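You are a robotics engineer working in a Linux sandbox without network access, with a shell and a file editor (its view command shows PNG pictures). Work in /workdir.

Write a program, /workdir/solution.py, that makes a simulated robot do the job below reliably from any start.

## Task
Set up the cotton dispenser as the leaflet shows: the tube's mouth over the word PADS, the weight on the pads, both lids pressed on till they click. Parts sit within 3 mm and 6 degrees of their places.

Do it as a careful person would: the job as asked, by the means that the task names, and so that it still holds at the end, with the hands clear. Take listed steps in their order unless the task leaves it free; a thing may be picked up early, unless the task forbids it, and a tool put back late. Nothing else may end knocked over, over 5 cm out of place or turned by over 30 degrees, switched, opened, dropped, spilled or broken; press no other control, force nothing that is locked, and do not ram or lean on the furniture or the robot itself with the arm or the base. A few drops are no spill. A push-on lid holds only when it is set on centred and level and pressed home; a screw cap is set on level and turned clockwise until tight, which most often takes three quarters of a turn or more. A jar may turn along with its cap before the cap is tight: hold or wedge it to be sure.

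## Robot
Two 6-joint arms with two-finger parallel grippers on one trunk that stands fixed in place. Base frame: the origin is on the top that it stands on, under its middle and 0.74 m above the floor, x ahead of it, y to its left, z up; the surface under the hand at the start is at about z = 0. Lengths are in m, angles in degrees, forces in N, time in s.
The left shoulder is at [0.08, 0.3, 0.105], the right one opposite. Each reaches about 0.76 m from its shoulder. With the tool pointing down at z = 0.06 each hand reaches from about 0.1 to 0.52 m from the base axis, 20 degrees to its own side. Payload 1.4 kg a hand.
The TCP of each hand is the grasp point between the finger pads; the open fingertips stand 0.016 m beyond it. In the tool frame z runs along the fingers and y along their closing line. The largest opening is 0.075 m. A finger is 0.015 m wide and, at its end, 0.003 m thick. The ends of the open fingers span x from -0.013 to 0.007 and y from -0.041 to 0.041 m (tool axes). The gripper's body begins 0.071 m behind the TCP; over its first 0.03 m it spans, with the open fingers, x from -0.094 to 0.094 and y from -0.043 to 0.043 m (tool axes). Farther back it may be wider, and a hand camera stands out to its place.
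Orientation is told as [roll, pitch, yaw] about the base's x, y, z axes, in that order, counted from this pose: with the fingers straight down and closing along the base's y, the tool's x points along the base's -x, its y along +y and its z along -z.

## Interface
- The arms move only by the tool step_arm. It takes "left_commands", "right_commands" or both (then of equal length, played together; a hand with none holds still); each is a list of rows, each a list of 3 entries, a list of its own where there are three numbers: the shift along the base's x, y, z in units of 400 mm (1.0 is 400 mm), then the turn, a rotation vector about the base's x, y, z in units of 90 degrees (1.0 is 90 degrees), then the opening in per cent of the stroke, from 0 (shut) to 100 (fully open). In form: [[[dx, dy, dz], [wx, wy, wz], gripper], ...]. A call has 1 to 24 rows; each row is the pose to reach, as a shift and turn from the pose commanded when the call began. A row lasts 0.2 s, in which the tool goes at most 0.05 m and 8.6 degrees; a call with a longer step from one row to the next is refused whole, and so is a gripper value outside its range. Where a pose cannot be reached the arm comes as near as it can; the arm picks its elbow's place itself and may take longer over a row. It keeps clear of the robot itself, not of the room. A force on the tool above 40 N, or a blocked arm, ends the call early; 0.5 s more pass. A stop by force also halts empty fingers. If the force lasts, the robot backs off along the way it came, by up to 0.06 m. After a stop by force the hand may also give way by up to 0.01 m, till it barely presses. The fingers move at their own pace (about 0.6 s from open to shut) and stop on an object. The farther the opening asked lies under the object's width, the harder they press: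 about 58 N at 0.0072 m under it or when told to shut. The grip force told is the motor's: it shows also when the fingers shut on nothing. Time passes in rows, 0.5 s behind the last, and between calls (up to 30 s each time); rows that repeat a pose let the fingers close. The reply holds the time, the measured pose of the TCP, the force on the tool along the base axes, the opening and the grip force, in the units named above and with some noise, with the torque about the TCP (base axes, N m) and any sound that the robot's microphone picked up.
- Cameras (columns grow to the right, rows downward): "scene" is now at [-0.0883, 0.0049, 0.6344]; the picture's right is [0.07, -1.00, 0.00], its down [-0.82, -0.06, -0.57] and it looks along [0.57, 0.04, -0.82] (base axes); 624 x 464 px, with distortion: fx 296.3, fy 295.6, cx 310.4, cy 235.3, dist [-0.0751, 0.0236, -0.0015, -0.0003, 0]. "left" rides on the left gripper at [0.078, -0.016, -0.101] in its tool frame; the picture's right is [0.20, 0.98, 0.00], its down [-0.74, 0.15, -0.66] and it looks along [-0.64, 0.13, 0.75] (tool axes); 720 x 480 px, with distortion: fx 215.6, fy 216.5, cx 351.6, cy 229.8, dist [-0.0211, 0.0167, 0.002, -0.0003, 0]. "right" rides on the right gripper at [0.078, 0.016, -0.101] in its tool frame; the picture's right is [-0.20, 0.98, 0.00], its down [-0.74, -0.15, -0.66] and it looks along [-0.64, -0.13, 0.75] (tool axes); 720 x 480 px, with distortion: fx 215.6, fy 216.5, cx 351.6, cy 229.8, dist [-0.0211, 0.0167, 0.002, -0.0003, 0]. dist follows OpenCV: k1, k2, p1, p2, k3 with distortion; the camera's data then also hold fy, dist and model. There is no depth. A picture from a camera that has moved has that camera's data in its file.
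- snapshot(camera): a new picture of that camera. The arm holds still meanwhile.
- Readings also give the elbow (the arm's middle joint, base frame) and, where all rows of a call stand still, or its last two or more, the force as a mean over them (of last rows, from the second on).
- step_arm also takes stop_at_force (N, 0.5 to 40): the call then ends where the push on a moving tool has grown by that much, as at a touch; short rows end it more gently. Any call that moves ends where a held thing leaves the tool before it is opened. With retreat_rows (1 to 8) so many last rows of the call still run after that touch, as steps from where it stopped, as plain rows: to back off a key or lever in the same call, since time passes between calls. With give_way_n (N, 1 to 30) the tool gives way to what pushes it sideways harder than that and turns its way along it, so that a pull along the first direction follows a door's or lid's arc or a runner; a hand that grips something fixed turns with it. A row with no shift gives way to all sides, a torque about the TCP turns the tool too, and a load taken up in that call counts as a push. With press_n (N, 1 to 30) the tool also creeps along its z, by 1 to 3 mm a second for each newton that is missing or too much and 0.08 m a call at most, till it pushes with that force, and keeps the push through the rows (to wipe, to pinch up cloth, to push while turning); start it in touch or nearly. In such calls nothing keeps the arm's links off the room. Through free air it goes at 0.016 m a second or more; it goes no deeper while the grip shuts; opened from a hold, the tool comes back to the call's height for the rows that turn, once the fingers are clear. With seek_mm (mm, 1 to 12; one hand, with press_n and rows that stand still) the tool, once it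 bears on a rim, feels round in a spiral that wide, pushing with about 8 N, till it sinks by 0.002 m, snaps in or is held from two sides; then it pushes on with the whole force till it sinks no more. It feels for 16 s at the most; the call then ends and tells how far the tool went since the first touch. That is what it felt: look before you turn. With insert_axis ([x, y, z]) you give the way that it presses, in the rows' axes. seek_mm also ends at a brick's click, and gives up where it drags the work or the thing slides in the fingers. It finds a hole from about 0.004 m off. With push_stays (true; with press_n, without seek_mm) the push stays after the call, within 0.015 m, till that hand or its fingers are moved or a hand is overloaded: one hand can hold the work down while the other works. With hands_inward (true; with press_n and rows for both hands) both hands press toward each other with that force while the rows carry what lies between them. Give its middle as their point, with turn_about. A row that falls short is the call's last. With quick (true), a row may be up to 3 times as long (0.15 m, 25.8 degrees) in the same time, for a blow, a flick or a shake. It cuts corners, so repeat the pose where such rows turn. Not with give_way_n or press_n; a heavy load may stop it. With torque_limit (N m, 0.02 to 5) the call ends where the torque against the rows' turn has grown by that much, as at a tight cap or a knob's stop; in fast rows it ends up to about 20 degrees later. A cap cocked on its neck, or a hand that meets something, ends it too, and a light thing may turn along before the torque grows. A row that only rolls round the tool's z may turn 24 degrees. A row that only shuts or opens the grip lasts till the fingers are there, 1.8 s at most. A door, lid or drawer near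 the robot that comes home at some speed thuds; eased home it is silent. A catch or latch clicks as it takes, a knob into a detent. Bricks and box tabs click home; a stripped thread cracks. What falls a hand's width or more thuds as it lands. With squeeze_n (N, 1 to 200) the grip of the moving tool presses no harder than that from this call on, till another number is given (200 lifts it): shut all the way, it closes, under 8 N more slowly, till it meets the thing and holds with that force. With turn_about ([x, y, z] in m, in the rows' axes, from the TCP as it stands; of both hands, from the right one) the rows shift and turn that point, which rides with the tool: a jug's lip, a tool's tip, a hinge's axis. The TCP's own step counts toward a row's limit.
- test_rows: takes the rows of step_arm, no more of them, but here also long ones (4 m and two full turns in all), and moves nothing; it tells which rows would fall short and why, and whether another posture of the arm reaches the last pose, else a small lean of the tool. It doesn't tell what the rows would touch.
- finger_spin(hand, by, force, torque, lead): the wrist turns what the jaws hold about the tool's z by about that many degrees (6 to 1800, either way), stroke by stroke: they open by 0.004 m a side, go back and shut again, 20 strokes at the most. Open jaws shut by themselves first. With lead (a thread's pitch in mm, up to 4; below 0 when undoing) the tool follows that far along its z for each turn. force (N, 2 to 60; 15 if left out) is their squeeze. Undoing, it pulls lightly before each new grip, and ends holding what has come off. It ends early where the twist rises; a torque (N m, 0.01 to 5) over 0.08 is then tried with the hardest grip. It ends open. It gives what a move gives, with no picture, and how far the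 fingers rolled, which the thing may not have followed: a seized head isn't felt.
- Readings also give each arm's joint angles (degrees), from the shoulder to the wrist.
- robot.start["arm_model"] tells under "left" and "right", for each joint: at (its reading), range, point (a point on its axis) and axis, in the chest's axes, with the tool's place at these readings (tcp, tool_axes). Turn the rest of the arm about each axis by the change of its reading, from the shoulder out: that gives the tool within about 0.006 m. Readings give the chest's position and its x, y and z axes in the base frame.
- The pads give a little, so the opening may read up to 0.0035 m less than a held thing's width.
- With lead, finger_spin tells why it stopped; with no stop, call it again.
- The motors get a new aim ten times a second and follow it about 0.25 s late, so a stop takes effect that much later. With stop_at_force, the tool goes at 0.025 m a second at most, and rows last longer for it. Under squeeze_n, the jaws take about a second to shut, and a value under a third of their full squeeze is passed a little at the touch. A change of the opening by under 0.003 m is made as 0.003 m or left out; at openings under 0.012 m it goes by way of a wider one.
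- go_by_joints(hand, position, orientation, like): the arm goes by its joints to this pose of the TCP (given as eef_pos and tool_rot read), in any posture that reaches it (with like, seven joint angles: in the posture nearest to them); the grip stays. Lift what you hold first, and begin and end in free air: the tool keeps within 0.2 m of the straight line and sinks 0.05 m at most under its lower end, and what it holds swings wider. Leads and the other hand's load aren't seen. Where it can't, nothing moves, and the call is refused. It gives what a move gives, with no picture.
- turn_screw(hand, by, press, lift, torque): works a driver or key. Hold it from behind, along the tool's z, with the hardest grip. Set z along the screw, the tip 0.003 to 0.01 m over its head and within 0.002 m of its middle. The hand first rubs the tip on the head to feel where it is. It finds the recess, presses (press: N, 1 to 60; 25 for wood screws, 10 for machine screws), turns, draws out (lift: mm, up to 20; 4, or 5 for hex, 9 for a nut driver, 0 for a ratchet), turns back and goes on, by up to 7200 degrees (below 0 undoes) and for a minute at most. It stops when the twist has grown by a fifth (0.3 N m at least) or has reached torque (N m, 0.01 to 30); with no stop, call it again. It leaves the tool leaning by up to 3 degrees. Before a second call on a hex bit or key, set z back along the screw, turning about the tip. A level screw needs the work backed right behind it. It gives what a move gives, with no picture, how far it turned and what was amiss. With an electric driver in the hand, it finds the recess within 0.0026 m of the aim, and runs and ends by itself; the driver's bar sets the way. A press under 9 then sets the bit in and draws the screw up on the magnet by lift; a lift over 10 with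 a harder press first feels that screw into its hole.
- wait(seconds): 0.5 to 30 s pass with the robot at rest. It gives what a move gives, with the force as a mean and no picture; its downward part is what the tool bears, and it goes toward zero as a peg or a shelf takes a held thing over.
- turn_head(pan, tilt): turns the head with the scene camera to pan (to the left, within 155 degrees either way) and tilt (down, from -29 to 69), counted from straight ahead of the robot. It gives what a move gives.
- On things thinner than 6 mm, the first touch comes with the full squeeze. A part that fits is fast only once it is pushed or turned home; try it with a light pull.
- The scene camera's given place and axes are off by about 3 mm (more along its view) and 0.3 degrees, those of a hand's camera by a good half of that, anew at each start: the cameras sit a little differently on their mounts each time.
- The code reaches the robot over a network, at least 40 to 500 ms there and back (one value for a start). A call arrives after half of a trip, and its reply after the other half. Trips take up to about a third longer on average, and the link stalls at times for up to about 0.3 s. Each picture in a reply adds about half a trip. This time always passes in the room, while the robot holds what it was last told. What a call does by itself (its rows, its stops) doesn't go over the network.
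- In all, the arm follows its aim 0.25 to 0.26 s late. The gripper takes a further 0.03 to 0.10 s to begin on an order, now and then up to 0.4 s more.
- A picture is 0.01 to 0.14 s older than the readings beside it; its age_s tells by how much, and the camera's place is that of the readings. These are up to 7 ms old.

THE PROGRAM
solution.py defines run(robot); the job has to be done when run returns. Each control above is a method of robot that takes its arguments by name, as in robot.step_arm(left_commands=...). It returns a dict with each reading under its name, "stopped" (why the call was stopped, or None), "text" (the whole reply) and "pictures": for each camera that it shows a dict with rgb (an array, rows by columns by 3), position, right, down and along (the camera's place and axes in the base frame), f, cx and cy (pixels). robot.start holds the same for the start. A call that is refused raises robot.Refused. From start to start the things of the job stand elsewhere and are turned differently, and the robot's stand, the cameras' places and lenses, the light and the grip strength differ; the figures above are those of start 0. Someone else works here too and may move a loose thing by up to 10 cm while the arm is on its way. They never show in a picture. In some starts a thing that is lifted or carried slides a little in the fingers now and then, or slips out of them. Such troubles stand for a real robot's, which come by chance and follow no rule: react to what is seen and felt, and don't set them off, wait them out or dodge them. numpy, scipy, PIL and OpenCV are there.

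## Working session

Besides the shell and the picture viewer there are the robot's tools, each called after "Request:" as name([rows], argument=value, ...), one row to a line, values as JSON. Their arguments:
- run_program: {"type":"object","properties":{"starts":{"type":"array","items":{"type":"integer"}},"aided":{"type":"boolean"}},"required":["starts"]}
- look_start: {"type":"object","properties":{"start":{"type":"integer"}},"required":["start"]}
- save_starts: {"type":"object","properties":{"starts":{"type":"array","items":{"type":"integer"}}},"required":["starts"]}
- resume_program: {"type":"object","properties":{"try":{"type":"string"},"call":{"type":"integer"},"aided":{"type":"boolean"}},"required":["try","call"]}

Start 0 reads:
time_s: 0.0
left_eef_pos: [0.3993, 0.2918, 0.128]
left_tool_rot: [-1.1, 0.1, 0.5]
left_force: [0.2, -0.8, -1.0]
left_wrist_torque: [0.0, -0.01, -0.03]
left_width: 0.075
left_grip_force: 0.0
left_joint angles: [0.7, 25.2, 0.0, 73.0, 81.8, 88.9, 1.2]
left_elbow: [0.1921, 0.298, 0.344]
right_eef_pos: [0.3988, -0.2936, 0.1222]
right_tool_rot: [1.0, -0.1, -0.4]
right_force: [-0.2, -0.7, 0.1]
right_wrist_torque: [-0.01, 0.0, 0.02]
right_width: 0.075
right_grip_force: 0.1
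right_joint angles: [0.5, 24.8, 0.0, 74.8, 80.2, 89.0, 0.9]
right_elbow: [0.191, -0.2989, 0.3451]
chest position: [0.0001, -0.0001, 0.105]
chest axes: [[1.0, 0.0, 0.0], [0.0, 1.0, 0.0], [0.0, 0.0, 1.0]]
head pan, tilt: [3.9, 55.2]
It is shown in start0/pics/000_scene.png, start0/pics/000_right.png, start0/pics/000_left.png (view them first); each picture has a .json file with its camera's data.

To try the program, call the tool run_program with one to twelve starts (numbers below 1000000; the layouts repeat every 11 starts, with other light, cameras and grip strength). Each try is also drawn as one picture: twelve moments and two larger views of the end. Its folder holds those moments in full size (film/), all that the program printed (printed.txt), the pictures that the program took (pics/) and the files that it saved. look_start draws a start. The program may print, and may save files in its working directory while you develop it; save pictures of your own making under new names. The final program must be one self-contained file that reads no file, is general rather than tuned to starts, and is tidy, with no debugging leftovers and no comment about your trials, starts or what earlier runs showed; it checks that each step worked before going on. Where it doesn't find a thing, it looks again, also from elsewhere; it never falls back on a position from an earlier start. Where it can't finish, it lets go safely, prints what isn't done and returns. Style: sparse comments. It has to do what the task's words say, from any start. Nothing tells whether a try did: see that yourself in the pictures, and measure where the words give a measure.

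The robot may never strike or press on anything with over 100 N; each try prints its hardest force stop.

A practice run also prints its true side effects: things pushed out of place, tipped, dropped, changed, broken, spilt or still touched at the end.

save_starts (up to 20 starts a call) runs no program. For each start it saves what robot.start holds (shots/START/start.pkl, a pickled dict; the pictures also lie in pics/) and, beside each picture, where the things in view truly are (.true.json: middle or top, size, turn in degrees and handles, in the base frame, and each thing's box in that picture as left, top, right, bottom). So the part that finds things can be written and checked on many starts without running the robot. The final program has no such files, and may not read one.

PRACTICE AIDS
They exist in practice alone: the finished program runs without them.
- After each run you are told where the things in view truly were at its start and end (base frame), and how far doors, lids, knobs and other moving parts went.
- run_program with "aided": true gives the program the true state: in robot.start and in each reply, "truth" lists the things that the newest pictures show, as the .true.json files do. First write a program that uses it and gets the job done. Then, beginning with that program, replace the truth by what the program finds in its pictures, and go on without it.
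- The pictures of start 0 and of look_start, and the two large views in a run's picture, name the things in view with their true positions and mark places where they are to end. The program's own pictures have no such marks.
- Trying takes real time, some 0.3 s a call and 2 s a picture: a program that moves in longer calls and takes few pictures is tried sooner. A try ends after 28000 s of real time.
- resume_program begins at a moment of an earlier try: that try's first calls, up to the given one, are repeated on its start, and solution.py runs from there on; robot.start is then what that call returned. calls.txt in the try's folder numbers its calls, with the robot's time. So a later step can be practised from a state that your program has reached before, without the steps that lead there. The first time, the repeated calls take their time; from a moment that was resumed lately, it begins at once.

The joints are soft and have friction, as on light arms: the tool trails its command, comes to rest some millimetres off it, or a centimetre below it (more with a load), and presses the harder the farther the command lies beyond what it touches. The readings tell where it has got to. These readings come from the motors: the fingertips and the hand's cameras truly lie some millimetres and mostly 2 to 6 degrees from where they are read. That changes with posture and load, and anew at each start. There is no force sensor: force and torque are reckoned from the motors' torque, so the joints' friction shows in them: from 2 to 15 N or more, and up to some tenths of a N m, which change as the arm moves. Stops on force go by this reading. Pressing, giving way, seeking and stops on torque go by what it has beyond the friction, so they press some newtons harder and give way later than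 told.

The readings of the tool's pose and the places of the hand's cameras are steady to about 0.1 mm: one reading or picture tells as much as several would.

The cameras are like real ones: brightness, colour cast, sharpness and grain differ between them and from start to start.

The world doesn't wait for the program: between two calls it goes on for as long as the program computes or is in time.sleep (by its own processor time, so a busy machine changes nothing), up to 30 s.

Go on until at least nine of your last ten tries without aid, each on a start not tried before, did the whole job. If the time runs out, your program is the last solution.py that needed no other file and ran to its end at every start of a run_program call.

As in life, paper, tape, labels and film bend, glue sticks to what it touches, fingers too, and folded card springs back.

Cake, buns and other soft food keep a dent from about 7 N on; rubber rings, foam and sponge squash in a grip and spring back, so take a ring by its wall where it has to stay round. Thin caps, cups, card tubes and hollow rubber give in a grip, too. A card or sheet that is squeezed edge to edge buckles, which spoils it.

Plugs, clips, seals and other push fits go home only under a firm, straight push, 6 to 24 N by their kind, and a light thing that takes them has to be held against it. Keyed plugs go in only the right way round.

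```bash
cd /workdir; ls -laR . | head -50; cat start0/pics/*.json; nproc; python3 -V
```

```text
.:
total 16
drwxr-xr-x  4 agent agent 4096 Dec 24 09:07 .
drwxr-xr-x 22 root  root  4096 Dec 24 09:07 ..
drwxr-xr-x  2 agent agent 4096 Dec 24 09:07 pics
drwxr-xr-x  3 agent agent 4096 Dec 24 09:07 start0

./pics:
total 8
drwxr-xr-x 2 agent agent 4096 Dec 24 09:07 .
drwxr-xr-x 4 agent agent 4096 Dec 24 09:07 ..

./start0:
total 12
drwxr-xr-x 3 agent agent 4096 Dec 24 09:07 .
drwxr-xr-x 4 agent agent 4096 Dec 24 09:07 ..
drwxr-xr-x 2 agent agent 4096 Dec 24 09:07 pics

./start0/pics:
total 1364
drwxr-xr-x 2 agent agent   4096 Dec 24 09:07 .
drwxr-xr-x 3 agent agent   4096 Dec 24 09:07 ..
-rw-r--r-- 1 agent agent    277 Jan  1  1970 000_left.json
-rw-r--r-- 1 agent agent 454122 Jan  1  1970 000_left.png
-rw-r--r-- 1 agent agent    278 Jan  1  1970 000_right.json
-rw-r--r-- 1 agent agent 539013 Jan  1  1970 000_right.png
-rw-r--r-- 1 agent agent    278 Jan  1  1970 000_scene.json
-rw-r--r-- 1 agent agent 376944 Jan  1  1970 000_scene.png
{"position": [0.3224, 0.2768, 0.2296], "right": [-0.2109, 0.9773, -0.0204], "down": [0.7377, 0.1728, 0.6525], "along": [0.6413, 0.1225, -0.7574], "f": 215.6, "cx": 351.6, "cy": 229.8, "fy": 216.5, "dist": [-0.0211, 0.0167, 0.002, -0.0003, 0], "model": "radial", "age_s": 0.098}{"position": [0.3207, -0.2783, 0.2244], "right": [0.2102, 0.9776, 0.0161], "down": [0.7365, -0.1691, 0.6549], "along": [0.6429, -0.1257, -0.7556], "f": 215.6, "cx": 351.6, "cy": 229.8, "fy": 216.5, "dist": [-0.0211, 0.0167, 0.002, -0.0003, 0], "model": "radial", "age_s": 0.113}{"position": [-0.0883, 0.0049, 0.6344], "right": [0.0686, -0.9976, 0.0], "down": [-0.8191, -0.0563, -0.5709], "along": [0.5696, 0.0392, -0.821], "f": 296.3, "cx": 310.4, "cy": 235.3, "fy": 295.6, "dist":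 [-0.0751, 0.0236, -0.0015, -0.0003, 0], "model": "radial", "age_s": 0.112}2
Python 3.13.15
```

View /workdir/start0/pics/000_scene.png

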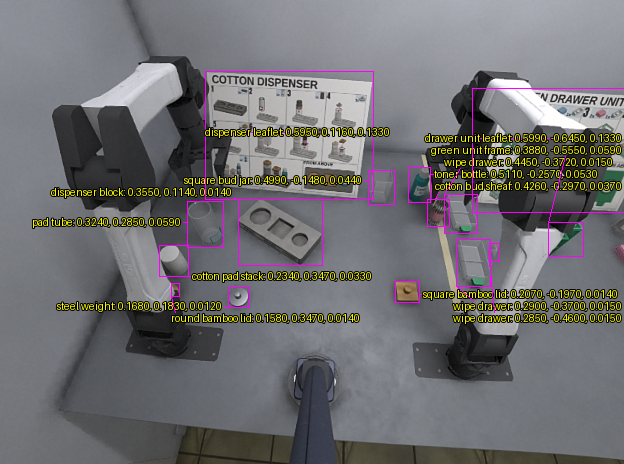

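View /workdir/start0/pics/000_right.png

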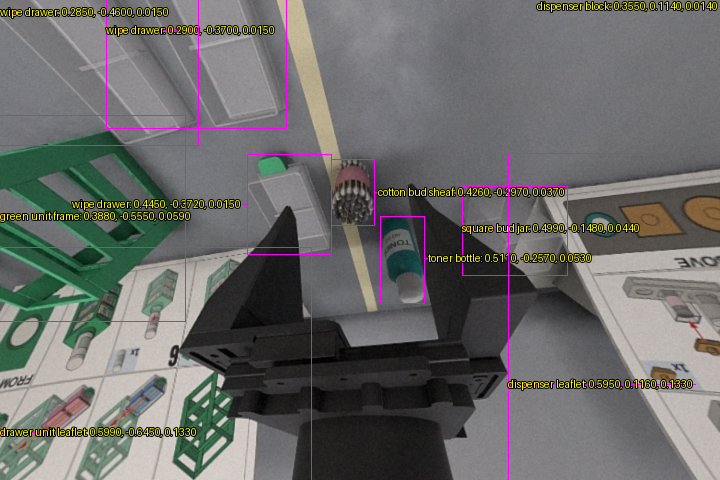

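View /workdir/start0/pics/000_left.png

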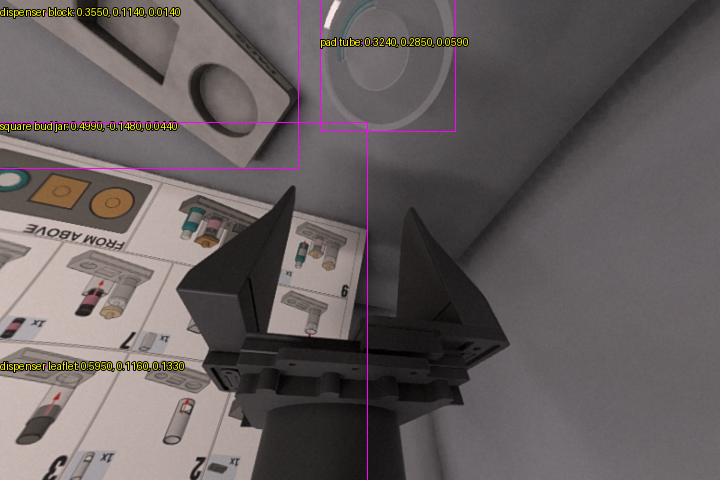

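Request:
save_starts(starts=[0,1,2,3,4,5,6,7,8,9,10,11,12,13,14,15,16,17,18,19])

```text
shots/0: start.pkl, pics/000_scene.true.json, pics/000_right.true.json, pics/000_left.true.json
shots/1: start.pkl, pics/000_scene.true.json, pics/000_right.true.json, pics/000_left.true.json
shots/2: start.pkl, pics/000_scene.true.json, pics/000_right.true.json, pics/000_left.true.json
shots/3: start.pkl, pics/000_scene.true.json, pics/000_right.true.json, pics/000_left.true.json
shots/4: start.pkl, pics/000_scene.true.json, pics/000_right.true.json, pics/000_left.true.json
shots/5: start.pkl, pics/000_scene.true.json, pics/000_right.true.json, pics/000_left.true.json
shots/6: start.pkl, pics/000_scene.true.json, pics/000_right.true.json, pics/000_left.true.json
shots/7: start.pkl, pics/000_scene.true.json, pics/000_right.true.json, pics/000_left.true.json
shots/8: start.pkl, pics/000_scene.true.json, pics/000_right.true.json, pics/000_left.true.json
shots/9: start.pkl, pics/000_scene.true.json, pics/000_right.true.json, pics/000_left.true.json
shots/10: start.pkl, pics/000_scene.true.json, pics/000_right.true.json, pics/000_left.true.json
shots/11: start.pkl, pics/000_scene.true.json, pics/000_right.true.json, pics/000_left.true.json
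shots/12: start.pkl, pics/000_scene.true.json, pics/000_right.true.json, pics/000_left.true.json
shots/13: start.pkl, pics/000_scene.true.json, pics/000_right.true.json, pics/000_left.true.json
shots/14: start.pkl, pics/000_scene.true.json, pics/000_right.true.json, pics/000_left.true.json
shots/15: start.pkl, pics/000_scene.true.json, pics/000_right.true.json, pics/000_left.true.json
shots/16: start.pkl, pics/000_scene.true.json, pics/000_right.true.json, pics/000_left.true.json
shots/17: start.pkl, pics/000_scene.true.json, pics/000_right.true.json, pics/000_left.true.json
shots/18: start.pkl, pics/000_scene.true.json, pics/000_right.true.json, pics/000_left.true.json
shots/19: start.pkl, pics/000_scene.true.json, pics/000_right.true.json, pics/000_left.true.json
```

Request:
look_start(start=1)

```text
time_s: 0.0
left_eef_pos: [0.4002, 0.2929, 0.1154]
left_tool_rot: [-1.1, -0.3, 0.5]
left_force: [0.2, -0.4, 0.0]
left_wrist_torque: [-0.03, -0.01, 0.03]
left_width: 0.075
left_grip_force: 0.1
left_joint angles: [0.5, 24.8, 0.0, 76.4, 78.5, 88.9, 1.0]
left_elbow: [0.1909, 0.299, 0.345]
right_eef_pos: [0.3991, -0.2931, 0.1225]
right_tool_rot: [0.9, 0.6, -0.5]
right_force: [0.0, 0.6, -0.1]
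right_wrist_torque: [0.02, -0.03, 0.0]
right_width: 0.075
right_grip_force: 0.2
right_joint angles: [0.6, 25.6, 0.0, 73.8, 81.2, 89.1, 1.1]
right_elbow: [0.194, -0.2988, 0.343]
chest position: [0.0, 0.0001, 0.105]
chest axes: [[1.0, 0.0, 0.0], [0.0, 1.0, 0.0], [0.0, 0.0, 1.0]]
head pan, tilt: [9.5, 56.5]
pictures: runs/002_start1/pics/000_scene.png, runs/002_start1/pics/000_right.png, runs/002_start1/pics/000_left.png
```

```bash
cd /workdir; ls -R shots/0; cat shots/0/pics/000_scene.true.json; echo; python3 -c "
import pickle
d=pickle.load(open('shots/0/start.pkl','rb'))
for k,v in d.items():
    if k=='pictures':
        for c,p in v.items(): print(c,{a:(b if a!='rgb' else b.shape) for a,b in p.items()})
    else: print(k,':',v)
"; pip list 2>/dev/null; free -g
```

```text
shots/0:
pics
start.pkl

shots/0/pics:
000_left.json
000_left.png
000_left.true.json
000_right.json
000_right.png
000_right.true.json
000_scene.json
000_scene.png
000_scene.true.json
{"time_s": 0.0, "things": [{"name": "dispenser block", "centre": [0.355, 0.114, 0.014], "size": [0.204, 0.092, 0.028], "yaw": -121.0, "tilt": 0, "foot_top_z": [0.0, 0.028], "box": [238, 199, 322, 265]}, {"name": "pad tube", "centre": [0.324, 0.285, 0.059], "size": [0.054, 0.054, 0.118], "yaw": -24.0, "tilt": 0, "foot_top_z": [0.0, 0.118], "box": [187, 201, 223, 247]}, {"name": "cotton pad stack", "centre": [0.234, 0.347, 0.033], "size": [0.045, 0.045, 0.066], "yaw": -112.0, "tilt": 0, "foot_top_z": [0.0, 0.066], "box": [159, 245, 188, 276]}, {"name": "steel weight", "centre": [0.168, 0.183, 0.012], "size": [0.046, 0.046, 0.023], "yaw": -74.0, "tilt": 0, "foot_top_z": [0.0, 0.023], "box": [228, 287, 249, 307]}, {"name": "square bud jar", "centre": [0.499, -0.148, 0.044], "size": [0.048, 0.048, 0.088], "yaw": -88.0, "tilt":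 0, "foot_top_z": [0.0, 0.088], "box": [368, 170, 394, 204]}, {"name": "cotton bud sheaf", "centre": [0.426, -0.297, 0.037], "size": [0.036, 0.036, 0.073], "yaw": -82.0, "tilt": 0, "foot_top_z": [0.0, 0.073], "box": [427, 199, 449, 226]}, {"name": "toner bottle", "centre": [0.511, -0.257, 0.053], "size": [0.038, 0.038, 0.106], "yaw": -64.0, "tilt": 0, "foot_top_z": [0.0, 0.106], "box": [408, 167, 430, 202]}, {"name": "round bamboo lid", "centre": [0.158, 0.347, 0.014], "size": [0.054, 0.054, 0.028], "yaw": -84.0, "tilt": 0, "foot_top_z": [0.0, 0.028], "box": [171, 283, 179, 296]}, {"name": "square bamboo lid", "centre": [0.207, -0.197, 0.014], "size": [0.048, 0.048, 0.028], "yaw": -89.0, "tilt": 0, "foot_top_z": [0.0, 0.028], "box": [395, 281, 419, 302]}, {"name": "wipe drawer", "centre": [0.445, -0.372, 0.015], "size": [0.058, 0.12, 0.03], "yaw": -89.0, "tilt": 0, "foot_top_z": [0.0, 0.03], "box": [444, 194, 477, 233]}, {"name": "wipe drawer", "centre": [0.29, -0.37, 0.015], "size": [0.058, 0.12, 0.03], "yaw": -92.0, "tilt": 0, "foot_top_z": [0.0, 0.03], "box": [456, 239, 490, 286]}, {"name": "wipe drawer", "centre": [0.285, -0.46, 0.015], "size": [0.058, 0.12, 0.03], "yaw": -88.0, "tilt": 0, "foot_top_z": [0.0, 0.03], "box": [489, 243, 499, 261]}, {"name": "dispenser leaflet", "centre": [0.595, 0.116, 0.133], "size": [0.42, 0.193, 0.265], "yaw": -93.0, "tilt": 0, "foot_top_z": [0.0, 0.265], "box": [205, 71, 373, 199]}, {"name": "green unit frame", "centre": [0.388, -0.555, 0.059], "size": [0.068, 0.108, 0.118], "yaw": -90.0, "tilt": 0, "foot_top_z": [0.0, 0.118], "box": [548, 222, 583, 256]}, {"name": "drawer unit leaflet", "centre": [0.599, -0.645, 0.133], "size": [0.42, 0.193, 0.265], "yaw": -90.0, "tilt": 0, "foot_top_z": [0.0, 0.265], "box": [472, 88, 632, 212]}]}
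stopped : None
text : time_s: 0.0
left_eef_pos: [0.3993, 0.2918, 0.128]
left_tool_rot: [-1.1, 0.1, 0.5]
left_force: [0.2, -0.8, -1.0]
left_wrist_torque: [0.0, -0.01, -0.03]
left_width: 0.075
left_grip_force: 0.0
left_joint angles: [0.7, 25.2, 0.0, 73.0, 81.8, 88.9, 1.2]
left_elbow: [0.1921, 0.298, 0.344]
right_eef_pos: [0.3988, -0.2936, 0.1222]
right_tool_rot: [1.0, -0.1, -0.4]
right_force: [-0.2, -0.7, 0.1]
right_wrist_torque: [-0.01, 0.0, 0.02]
right_width: 0.075
right_grip_force: 0.1
right_joint angles: [0.5, 24.8, 0.0, 74.8, 80.2, 89.0, 0.9]
right_elbow: [0.191, -0.2989, 0.3451]
chest position: [0.0001, -0.0001, 0.105]
chest axes: [[1.0, 0.0, 0.0], [0.0, 1.0, 0.0], [0.0, 0.0, 1.0]]
head pan, tilt: [3.9, 55.2]
time_s : 0.0
left_eef_pos : [0.3993, 0.2918, 0.128]
left_tool_rot : [-1.1, 0.1, 0.5]
left_force : [0.2, -0.8, -1.0]
left_wrist_torque : [0.0, -0.01, -0.03]
left_width : 0.075
left_grip_force : 0.0
left_joint angles : [0.7, 25.2, 0.0, 73.0, 81.8, 88.9, 1.2]
left_elbow : [0.1921, 0.298, 0.344]
right_eef_pos : [0.3988, -0.2936, 0.1222]
right_tool_rot : [1.0, -0.1, -0.4]
right_force : [-0.2, -0.7, 0.1]
right_wrist_torque : [-0.01, 0.0, 0.02]
right_width : 0.075
right_grip_force : 0.1
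right_joint angles : [0.5, 24.8, 0.0, 74.8, 80.2, 89.0, 0.9]
right_elbow : [0.191, -0.2989, 0.3451]
chest position : [0.0001, -0.0001, 0.105]
chest axes : [[1.0, 0.0, 0.0], [0.0, 1.0, 0.0], [0.0, 0.0, 1.0]]
head pan, tilt : [3.9, 55.2]
scene {'position': array([-0.0883,  0.0049,  0.6344]), 'right': array([ 0.0686, -0.9976,  0.    ]), 'down': array([-0.8191, -0.0563, -0.5709]), 'along': array([ 0.5696,  0.0392, -0.821 ]), 'f': 296.3, 'cx': 310.4, 'cy': 235.3, 'fy': 295.6, 'dist': array([-0.0751,  0.0236, -0.0015, -0.0003,  0.    ]), 'model': 'radial', 'age_s': 0.112, 'rgb': (464, 624, 3)}
right {'position': array([ 0.3207, -0.2783,  0.2244]), 'right': array([0.2102, 0.9776, 0.0161]), 'down': array([ 0.7365, -0.1691,  0.6549]), 'along': array([ 0.6429, -0.1257, -0.7556]), 'f': 215.6, 'cx': 351.6, 'cy': 229.8, 'fy': 216.5, 'dist': array([-0.0211,  0.0167,  0.002 , -0.0003,  0.    ]), 'model': 'radial', 'age_s': 0.113, 'rgb': (480, 720, 3)}
left {'position': array([0.3224, 0.2768, 0.2296]), 'right': array([-0.2109,  0.9773, -0.0204]), 'down': array([0.7377, 0.1728, 0.6525]), 'along': array([ 0.6413,  0.1225, -0.7574]), 'f': 215.6, 'cx': 351.6, 'cy': 229.8, 'fy': 216.5, 'dist': array([-0.0211,  0.0167,  0.002 , -0.0003,  0.    ]), 'model': 'radial', 'age_s': 0.098, 'rgb': (480, 720, 3)}
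arm_model : {'left': {'at': [0.69, 25.22, 0.0, 73.01, 81.83, 88.86, 1.16], 'range': [[-148.0, 173.0], [-88.0, 118.0], [0.0, 0.0], [2.0, 175.0], [-88.0, 88.0], [2.0, 178.0], [-118.0, 118.0]], 'point': [[0.06, 0.3, -0.0409], [0.08, 0.2997, 0.0], [0.08, 0.2997, 0.0], [0.1925, 0.2984, 0.2389], [0.4435, 0.2954, 0.2632], [0.4829, 0.2949, 0.1892], [0.4434, 0.2947, 0.1539]], 'axis': [[0.0, 0.0, -1.0], [0.012, 0.9999, 0.0], [0.0, 0.0, 0.0], [0.012, 0.9999, 0.0], [0.012, 0.9999, 0.0], [0.9999, -0.012, -0.0008], [0.0011, 0.0199, 0.9998]], 'slides': [False, False, False, False, False, False, False], 'tcp': [0.3993, 0.2917, 0.023], 'tool_axes': [[-1.0, -0.0082, 0.0012], [-0.0082, 0.9998, -0.0199], [-0.0011, -0.0199, -0.9998]]}, 'right': {'at': [0.5, 24.84, 0.0, 74.85, 80.23, 89.02, 0.91], 'range': [[-148.0, 173.0], [-88.0, 118.0], [0.0, 0.0], [2.0, 175.0], [-88.0, 88.0], [2.0, 178.0], [-118.0, 118.0]], 'point': [[0.06, -0.3, -0.0409], [0.08, -0.2998, 0.0], [0.08, -0.2998, 0.0], [0.1909, -0.2988, 0.2396], [0.4425, -0.2967, 0.2575], [0.4821, -0.2963, 0.1836], [0.4426, -0.2961, 0.1482]], 'axis': [[0.0, 0.0, 1.0], [-0.0087, 1.0, 0.0], [0.0, 0.0, 0.0], [-0.0087, 1.0, 0.0], [-0.0087, 1.0, 0.0], [-1.0, -0.0087, -0.0014], [0.0013, 0.0172, -0.9999]], 'slides': [False, False, False, False, False, False, False], 'tcp': [0.3988, -0.2935, 0.0172], 'tool_axes': [[-1.0, 0.0072, -0.0011], [0.0072, 0.9998, 0.0172], [0.0013, 0.0172, -0.9999]]}}
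               total        used        free      shared  buff/cache   available
Mem:               3           0           3           0           0           3
Swap:              0           0           0
```

View /workdir/runs/002_start1/pics/000_scene.png

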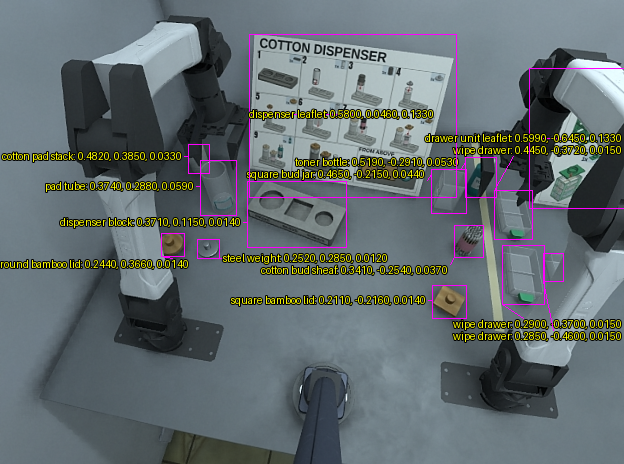

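```bash
cd /workdir; cat > tab.py <<'E'
import json,glob,pickle
for s in range(20):
    T={}
    for f in glob.glob(f'shots/{s}/pics/*.true.json'):
        for t in json.load(open(f))['things']:
            T[t['name']]=t
    d=pickle.load(open(f'shots/{s}/start.pkl','rb'))
    print('---',s,d['left_eef_pos'],d['right_eef_pos'],d['head pan, tilt'],d['scene']['position'],d['scene']['f'],d['left']['f'],d['scene']['rgb'].shape,d['left']['rgb'].shape)
    if s<13:
      for n in sorted(T):
        t=T[n]
        print('  ',n,t['centre'],t['size'],t['yaw'],t['tilt'],[ (k,t[k]) for k in t if k not in('name','centre','size','yaw','tilt','foot_top_z','box')])
E
python3 tab.py; python3 -c "
import numpy,scipy,cv2,PIL;print(numpy.__version__,scipy.__version__,cv2.__version__,PIL.__version__)
import pkgutil;print([m.name for m in pkgutil.iter_modules() if m.ispkg][-40:])"; which gcc g++ cc clang
```

```text
2.3.5 1.16.1 4.12.0 12.3.0
['curses', 'dbm', 'email', 'encodings', 'ensurepip', 'html', 'http', 'idlelib', 'importlib', 'json', 'logging', 'multiprocessing', 'pathlib', 'pydoc_data', 're', 'sqlite3', 'sysconfig', 'test', 'tkinter', 'tomllib', 'turtledemo', 'unittest', 'urllib', 'venv', 'wsgiref', 'xml', 'xmlrpc', 'zipfile', 'zoneinfo', 'OpenGL', 'PIL', 'absl', 'etils', 'fsspec', 'glfw', 'importlib_resources', 'mujoco', 'numpy', 'scipy', 'zipp']Traceback (most recent call last):
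  File "/workdir/tab.py", line 8, in <module>
    print('---',s,d['left_eef_pos'],d['right_eef_pos'],d['head pan, tilt'],d['scene']['position'],d['scene']['f'],d['left']['f'],d['scene']['rgb'].shape,d['left']['rgb'].shape)
                                                                           ~^^^^^^^^^
KeyError: 'scene'
which: no gcc in (/usr/local/sbin:/usr/local/bin:/usr/sbin:/usr/bin:/sbin:/bin)
which: no g++ in (/usr/local/sbin:/usr/local/bin:/usr/sbin:/usr/bin:/sbin:/bin)
which: no cc in (/usr/local/sbin:/usr/local/bin:/usr/sbin:/usr/bin:/sbin:/bin)
which: no clang in (/usr/local/sbin:/usr/local/bin:/usr/sbin:/usr/bin:/sbin:/bin)
```

```bash
cd /workdir; mkdir -p v; python3 -c "
from PIL import Image
W=Image.new('RGB',(624*3,464*4))
for s in range(12):
    W.paste(Image.open(f'shots/{s}/pics/000_scene.png'),(624*(s%3),464*(s//3)))
W.save('v/all.png')"
```

```text
(no output)
```

View /workdir/v/all.png

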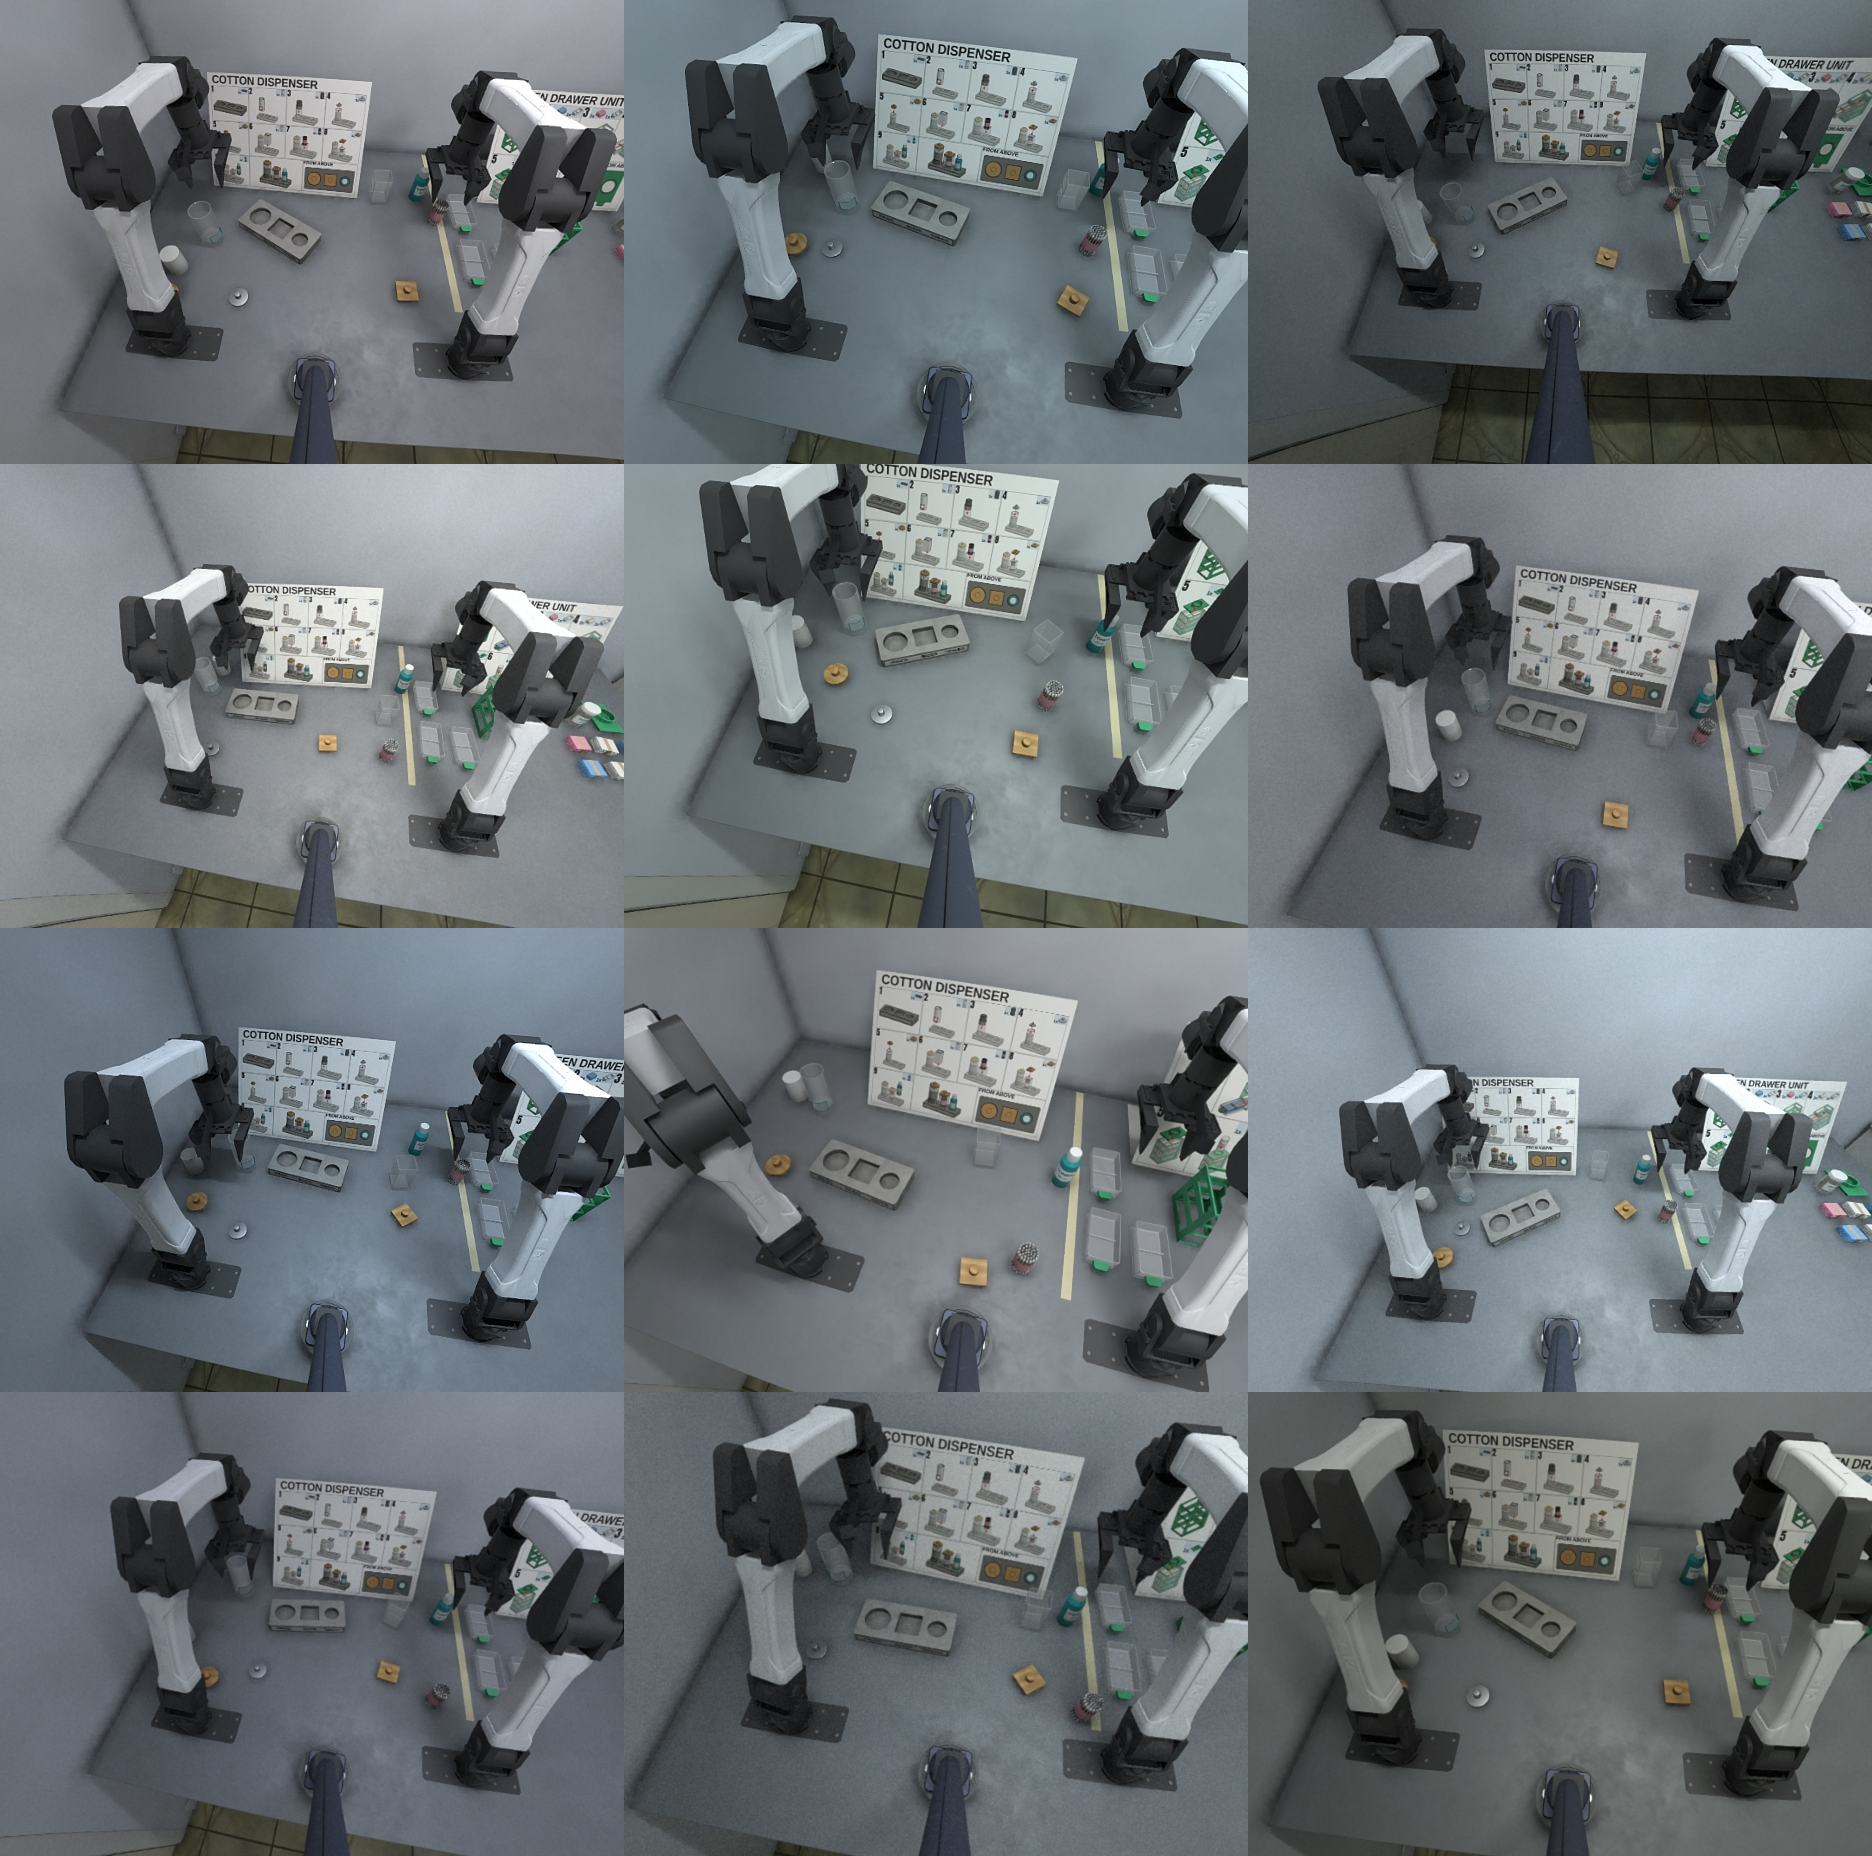

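```bash
cd /workdir; cat > tab.py <<'E'
import json,glob,pickle
names=['dispenser block','pad tube','cotton pad stack','steel weight','round bamboo lid','square bud jar','cotton bud sheaf','square bamboo lid','toner bottle','dispenser leaflet','wipe drawer']
for s in range(20):
    T={}
    for f in glob.glob(f'shots/{s}/pics/*.true.json'):
        for t in json.load(open(f))['things']:
            T[t['name']]=t
    d=pickle.load(open(f'shots/{s}/start.pkl','rb'));P=d['pictures']
    print('---',s,d['left_eef_pos'],d['left_tool_rot'],d['right_eef_pos'],d['head pan, tilt'],P['scene']['position'],P['scene']['f'],P['left']['f'],P['right']['f'])
    if s<12:
      print('   ',' | '.join(f"{n.split()[-1]} {T[n]['centre'][0]},{T[n]['centre'][1]},{T[n]['yaw']:.0f}" for n in names if n in T))
      if s in(0,1,2): print([ (T[n]['size']) for n in names if n in T])
E
python3 tab.py
```

```text
--- 0 [0.3993, 0.2918, 0.128] [-1.1, 0.1, 0.5] [0.3988, -0.2936, 0.1222] [3.9, 55.2] [-0.0883  0.0049  0.6344] 296.3 215.6 215.6
    block 0.355,0.114,-121 | tube 0.324,0.285,-24 | stack 0.234,0.347,-112 | weight 0.168,0.183,-74 | lid 0.158,0.347,-84 | jar 0.499,-0.148,-88 | sheaf 0.426,-0.297,-82 | lid 0.207,-0.197,-89 | bottle 0.511,-0.257,-64 | leaflet 0.595,0.116,-93 | drawer 0.285,-0.46,-88
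[[0.204, 0.092, 0.028], [0.054, 0.054, 0.118], [0.045, 0.045, 0.066], [0.046, 0.046, 0.023], [0.054, 0.054, 0.028], [0.048, 0.048, 0.088], [0.036, 0.036, 0.073], [0.048, 0.048, 0.028], [0.038, 0.038, 0.106], [0.42, 0.193, 0.265], [0.058, 0.12, 0.03]]
--- 1 [0.4002, 0.2929, 0.1154] [-1.1, -0.3, 0.5] [0.3991, -0.2931, 0.1225] [9.5, 56.5] [-0.0887  0.0119  0.6301] 349.9 215.6 215.6
    block 0.371,0.115,-105 | tube 0.374,0.288,-59 | stack 0.482,0.385,-92 | weight 0.252,0.285,-95 | lid 0.244,0.366,-123 | jar 0.465,-0.215,-93 | sheaf 0.341,-0.254,-84 | lid 0.211,-0.216,-116 | bottle 0.519,-0.291,-71 | leaflet 0.58,0.046,-93 | drawer 0.285,-0.46,-88
[[0.204, 0.092, 0.028], [0.054, 0.054, 0.118], [0.045, 0.045, 0.066], [0.046, 0.046, 0.023], [0.054, 0.054, 0.028], [0.048, 0.048, 0.088], [0.036, 0.036, 0.073], [0.048, 0.048, 0.028], [0.038, 0.038, 0.106], [0.42, 0.193, 0.265], [0.058, 0.12, 0.03]]
--- 2 [0.3999, 0.2923, 0.1251] [-1.2, -0.2, 0.4] [0.3981, -0.2925, 0.1198] [2.3, 62.1] [-0.0959  0.0026  0.6261] 264.8 215.6 215.6
    block 0.321,0.108,-58 | tube 0.284,0.283,-21 | stack 0.27,0.399,-83 | weight 0.18,0.232,-78 | lid 0.182,0.365,-102 | jar 0.403,-0.173,-67 | sheaf 0.342,-0.294,-120 | lid 0.172,-0.106,-106 | bottle 0.454,-0.24,-91 | leaflet 0.582,0.02,-90 | drawer 0.285,-0.46,-88
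[[0.204, 0.092, 0.028], [0.054, 0.054, 0.118], [0.045, 0.045, 0.066], [0.046, 0.046, 0.023], [0.054, 0.054, 0.028], [0.048, 0.048, 0.088], [0.036, 0.036, 0.073], [0.048, 0.048, 0.028], [0.038, 0.038, 0.106], [0.42, 0.193, 0.265], [0.058, 0.12, 0.03]]
--- 3 [0.3993, 0.2911, 0.1157] [-1.3, 0.0, 0.4] [0.3988, -0.2947, 0.1229] [8.8, 52.4] [-0.0861  0.0114  0.638 ] 258.4 215.6 215.6
    block 0.342,0.216,-88 | tube 0.39,0.401,-28 | stack 0.475,0.393,-104 | weight 0.186,0.322,-54 | jar 0.358,-0.143,-87 | sheaf 0.236,-0.147,-112 | lid 0.25,0.011,-84 | bottle 0.483,-0.199,-84 | leaflet 0.548,0.113,-85 | drawer 0.285,-0.36,-88
--- 4 [0.3995, 0.2928, 0.1138] [-1.1, -0.1, 0.5] [0.4007, -0.2928, 0.1217] [10.3, 61.8] [-0.0965  0.0115  0.6265] 332.0 215.6 215.6
    block 0.376,0.125,-66 | tube 0.397,0.295,-47 | stack 0.335,0.408,-104 | weight 0.178,0.172,-69 | lid 0.252,0.294,-105 | jar 0.392,-0.145,-131 | sheaf 0.263,-0.163,-111 | lid 0.161,-0.125,-91 | bottle 0.442,-0.278,-95 | leaflet 0.587,0.097,-91 | drawer 0.285,-0.46,-88
--- 5 [0.3999, 0.2925, 0.1248] [-0.9, -0.2, 0.3] [0.3991, -0.2926, 0.1271] [10.6, 51.4] [-0.0856  0.0139  0.6392] 314.6 215.6 215.6
    block 0.335,0.129,-97 | tube 0.359,0.29,-52 | stack 0.271,0.336,-90 | weight 0.164,0.279,-51 | jar 0.344,-0.148,-88 | sheaf 0.357,-0.246,-96 | lid 0.142,-0.063,-90 | bottle 0.441,-0.25,-62 | leaflet 0.529,0.033,-93 | drawer 0.235,-0.46,-88
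--- 6 [0.3071, 0.2924, 0.1208] [-1.2, -0.1, 0.3] [0.4007, -0.2925, 0.1223] [9.6, 51.9] [-0.0859  0.0126  0.6386] 289.4 215.6 215.6
    block 0.386,0.102,-98 | tube 0.376,0.277,-47 | stack 0.339,0.415,-74 | weight 0.177,0.238,-91 | lid 0.232,0.362,-112 | jar 0.385,-0.144,-80 | sheaf 0.416,-0.295,-59 | lid 0.28,-0.154,-54 | bottle 0.505,-0.193,-54 | leaflet 0.581,0.127,-91 | drawer 0.285,-0.46,-88
--- 7 [0.1599, 0.5355, 0.1133] [-1.1, 0.9, 0.8] [0.4001, -0.2931, 0.122] [15.8, 55.1] [-0.0907  0.0195  0.6345] 355.2 215.6 215.6
    block 0.26,0.273,-98 | tube 0.423,0.445,-75 | stack 0.443,0.526,-89 | weight 0.136,0.383,-62 | lid 0.231,0.459,-114 | jar 0.377,0.034,-82 | sheaf 0.157,-0.078,-119 | lid 0.12,0.003,-80 | bottle 0.365,-0.134,-108 | drawer 0.24,-0.22,-92
--- 8 [0.3989, 0.2922, 0.1159] [-1.3, 0.0, 0.6] [0.3993, -0.2926, 0.1227] [2.4, 47.1] [-0.0805  0.0034  0.645 ] 260.8 215.6 215.6
    block 0.297,0.122,-59 | tube 0.36,0.294,-78 | stack 0.325,0.404,-63 | weight 0.256,0.283,-93 | lid 0.166,0.307,-82 | jar 0.472,-0.101,-97 | sheaf 0.314,-0.282,-113 | lid 0.333,-0.173,-52 | bottle 0.454,-0.233,-85 | leaflet 0.556,0.182,-89 | drawer 0.285,-0.46,-88
--- 9 [0.3997, 0.2928, 0.1332] [-0.8, -1.5, 0.3] [0.399, -0.2933, 0.1262] [10.2, 54.0] [-0.088  0.013  0.636] 284.3 215.6 215.6
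    block 0.39,0.106,-81 | tube 0.458,0.313,-52 | stack 0.269,0.415,-114 | weight 0.206,0.197,-128 | lid 0.162,0.31,-76 | jar 0.424,-0.131,-115 | sheaf 0.198,-0.226,-75 | lid 0.255,-0.121,-101 | bottle 0.448,-0.254,-84 | leaflet 0.594,0.025,-88 | drawer 0.285,-0.46,-88
--- 10 [0.3898, 0.2176, 0.1147] [-1.3, 0.0, -0.7] [0.3986, -0.2922, 0.1226] [8.6, 58.0] [-0.0919  0.0102  0.6309] 342.4 215.6 215.6
    block 0.282,0.125,-93 | tube 0.407,0.309,-85 | stack 0.415,0.411,-81 | weight 0.205,0.303,-117 | lid 0.217,0.417,-52 | jar 0.344,-0.14,-95 | sheaf 0.145,-0.234,-104 | lid 0.199,-0.135,-54 | bottle 0.359,-0.217,-65 | leaflet 0.525,0.03,-97 | drawer 0.235,-0.41,-88
--- 11 [0.3992, 0.2918, 0.1282] [-1.1, 0.1, 0.5] [0.3988, -0.2933, 0.1219] [5.1, 55.9] [-0.0891  0.0064  0.6335] 347.9 215.6 215.6
    block 0.355,0.114,-121 | tube 0.324,0.285,-24 | stack 0.234,0.347,-112 | weight 0.168,0.183,-74 | lid 0.158,0.347,-84 | jar 0.499,-0.148,-88 | sheaf 0.426,-0.297,-82 | lid 0.207,-0.197,-89 | bottle 0.511,-0.257,-64 | leaflet 0.595,0.116,-93 | drawer 0.285,-0.46,-88
--- 12 [0.3999, 0.2927, 0.1151] [-1.1, -0.2, 0.5] [0.3988, -0.2929, 0.1226] [6.3, 57.5] [-0.091   0.0077  0.6316] 322.9 215.6 215.6
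--- 13 [0.4001, 0.2924, 0.1253] [-1.2, -0.2, 0.4] [0.3981, -0.2926, 0.1199] [-0.2, 54.6] [-8.750e-02 -2.000e-04  6.351e-01] 266.9 215.6 215.6
--- 14 [0.3988, 0.2913, 0.1153] [-1.3, 0.0, 0.4] [0.3986, -0.2948, 0.1226] [7.3, 53.4] [-0.0869  0.0094  0.6366] 273.2 215.6 215.6
--- 15 [0.3994, 0.2927, 0.114] [-1.1, 0.0, 0.5] [0.4004, -0.2931, 0.122] [13.0, 58.3] [-0.0931  0.0155  0.6306] 317.6 215.6 215.6
--- 16 [0.3999, 0.2926, 0.125] [-0.9, -0.2, 0.3] [0.3987, -0.2928, 0.1268] [2.4, 58.0] [-0.0912  0.0029  0.6309] 264.9 215.6 215.6
--- 17 [0.3076, 0.2926, 0.1211] [-1.2, -0.2, 0.4] [0.4007, -0.2928, 0.1225] [5.3, 54.7] [-0.0879  0.0067  0.635 ] 308.8 215.6 215.6
--- 18 [0.1601, 0.5356, 0.1136] [-1.1, 0.9, 0.8] [0.4, -0.293, 0.1219] [27.0, 57.4] [-0.098   0.0315  0.6317] 257.4 215.6 215.6
--- 19 [0.3989, 0.2923, 0.1158] [-1.3, 0.0, 0.6] [0.3995, -0.2928, 0.1226] [12.3, 51.3] [-0.086   0.0162  0.6394] 317.3 215.6 215.6
```

```bash
cd /workdir; mkdir -p dev; cat > dev/lib0.py <<'E'
import numpy as np, cv2, pickle, json
from scipy.spatial.transform import Rotation as Rot

def rv(v): return Rot.from_rotvec(v).as_matrix()
def rz(a): return rv([0,0,np.radians(a)])
def ry(a): return rv([0,np.radians(a),0])
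def rx(a): return rv([np.radians(a),0,0])
def logr(R): return Rot.from_matrix(R).as_rotvec()
DOWN=np.diag([-1.,1,-1])
def tool(yaw,tilt,roll=0): return rz(yaw)@ry(-tilt)@rz(roll)@DOWN
def pose(r,h): return np.array(r[h+'_eef_pos'],float), Rot.from_euler('xyz',r[h+'_tool_rot'],degrees=True).as_matrix()@DOWN

class Kin:
    def __init__(s,m,chest):
        k=[0,1,3,4,5,6]
        s.at=np.array(m['at'])[k]; s.rng=np.array(m['range'])[k]
        s.pt=np.array(m['point'])[k]+chest; s.ax=np.array(m['axis'])[k]; s.ax/=np.linalg.norm(s.ax,axis=1)[:,None]
        s.tcp=np.array(m['tcp'])+chest; s.R=np.array(m['tool_axes']).T
    def fk(s,q):
        R=np.eye(3);t=np.zeros(3);P=[];A=[]
        for i in range(6):
            P.append(R@s.pt[i]+t);A.append(R@s.ax[i])
            Ri=cv2.Rodrigues(s.ax[i]*np.radians(q[i]-s.at[i]))[0]
            t=t+R@(s.pt[i]-Ri@s.pt[i]);R=R@Ri
        return R@s.tcp+t,R@s.R,np.array(P),np.array(A)
    def ik(s,p,R,q0=None):
        q=np.array(s.at if q0 is None else q0,float)
        for it in range(60):
            p1,R1,P,A=s.fk(q)
            e=np.r_[p-p1,0.2*logr(R@R1.T)]
            if np.linalg.norm(e)<1e-5: break
            J=np.vstack([np.cross(A,p1-P).T,0.2*A.T])
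            d=np.degrees(np.linalg.solve(J.T@J+1e-5*np.eye(6),J.T@e))
            q+=d*min(1,20/np.abs(d).max())
        m=min((q-s.rng[:,0]).min(),(s.rng[:,1]-q).min())
        return q,(m if np.linalg.norm(e)<1e-3 else -99)

class Bot:
    def __init__(s,robot):
        s.r=robot;s.last=robot.start;s.grip={'left':100,'right':100};s.log=[];s.n=0
        s.kin={h:Kin(robot.start['arm_model'][h],np.array(robot.start['chest position'])) for h in('left','right')} if 'arm_model' in robot.start else None
    def note(s,r,tag):
        s.last=r
        s.log.append((tag,r))
        return r
    def rel(s,h,dp=(0,0,0),w=(0,0,0),grip=None,step=0.04,ang=7,hold=0,**kw):
        dp=np.array(dp,float);w=np.array(w,float)
        if grip is not None:s.grip[h]=grip
        n=int(max(1,np.ceil(np.linalg.norm(dp)/step),np.ceil(np.degrees(np.linalg.norm(w))/ang)))
        n=min(n,24-hold)
        rows=[[list(dp*k/n/0.4),list(w*k/n/(np.pi/2)),s.grip[h]] for k in range(1,n+1)]
        rows+=[rows[-1]]*hold
        return s.note(s.r.step_arm(**{h+'_commands':rows},**kw),'step')
    def go(s,h,p,R=None,**kw):
        p0,R0=pose(s.last,h)
        r=s.rel(h,np.array(p)-p0,logr(R@R0.T) if R is not None else (0,0,0),**kw)
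        p1,R1=pose(r,h)
        print('go',h,np.round(p,4),'err mm',np.round((p1-p)*1000,1),'deg',np.round(np.degrees(logr(R1@(R if R is not None else R0).T)),1),r[h+'_force'],r[h+'_joint angles'],r['stopped'])
        return r
    def snap(s,c,tag=''):
        r=s.r.snapshot(camera=c)
        s.log.append(('snap '+c+' '+tag,r))
        return r
    def save(s): pickle.dump(s.log,open('log.pkl','wb'))
E
python3 - <<'E'
import sys;sys.path.insert(0,'dev')
from lib0 import *
d=pickle.load(open('shots/0/start.pkl','rb'))
k=Kin(d['arm_model']['left'],np.array(d['chest position']))
print(pose(d,'left')[1],k.R)
print('min tilt (margin>=3) for r, z')
zs=[0.02,0.06,0.1,0.14,0.18,0.22,0.26,0.3]
print('     ',zs)
for r in np.arange(0.06,0.70,0.04):
    row=[]
    for z in zs:
        ok=[t for t in range(-40,91,4) if k.ik(np.array([0.06+r,0.3,z]),tool(0,t))[1]>3]
        row.append(f'{ok[0]:3d}..{ok[-1]:2d}' if ok else '   -   ')
    print(f'{r:.2f}',' '.join(row))
E
```

```text
[[-0.9999604  -0.00875843 -0.00157741]
 [-0.00872652  0.99977735 -0.01921194]
 [ 0.00174533 -0.01919741 -0.99981419]] [[-1.     -0.0082 -0.0011]
 [-0.0082  0.9998 -0.0199]
 [ 0.0012 -0.0199 -0.9998]]
min tilt (margin>=3) for r, z
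      [0.02, 0.06, 0.1, 0.14, 0.18, 0.22, 0.26, 0.3]
0.06 -40..28 -40..32 -12..40  28..48  44..56  52..64  56..72  64..80
0.10 -40..36 -40..40 -20..48   4..52  24..60  36..68  44..76  52..84
0.14 -40..44 -40..48 -24..56  -4..60  12..68  24..72  36..80  44..88
0.18 -40..48 -32..60 -20..64  -8..68   8..72  20..80  28..88  40..88
0.22 -36..52 -28..64 -16..72  -4..80   4..84  16..88  28..88  36..88
0.26 -32..56 -24..64 -12..72  -4..84   4..88  16..88  24..88  32..88
0.30 -24..64 -16..68  -8..76   0..84   8..88  16..88  24..88  32..88
0.34 -20..76 -12..80  -4..84   0..88   8..88  16..88  24..88  32..88
0.38 -12..80  -8..84   0..88   4..88  12..88  20..88  28..88  36..88
0.42  -4..80   0..88   4..88  12..88  16..88  24..88  32..88  40..88
0.46   0..84   4..88  12..88  16..88  20..88  28..88  36..88  44..88
0.50   8..88  12..88  16..88  24..88  28..88  36..88  40..88  48..88
0.54  20..88  24..88  28..88  32..88  36..88  40..88  48..88  56..88
0.58  28..88  32..88  36..88  40..88  44..88  48..88  56..88  60..88
0.62  36..88  40..88  44..88  48..88  52..88  56..88  64..88  68..88
0.66  48..88  48..88  52..88  56..88  60..88  64..88  72..88  76..88
```

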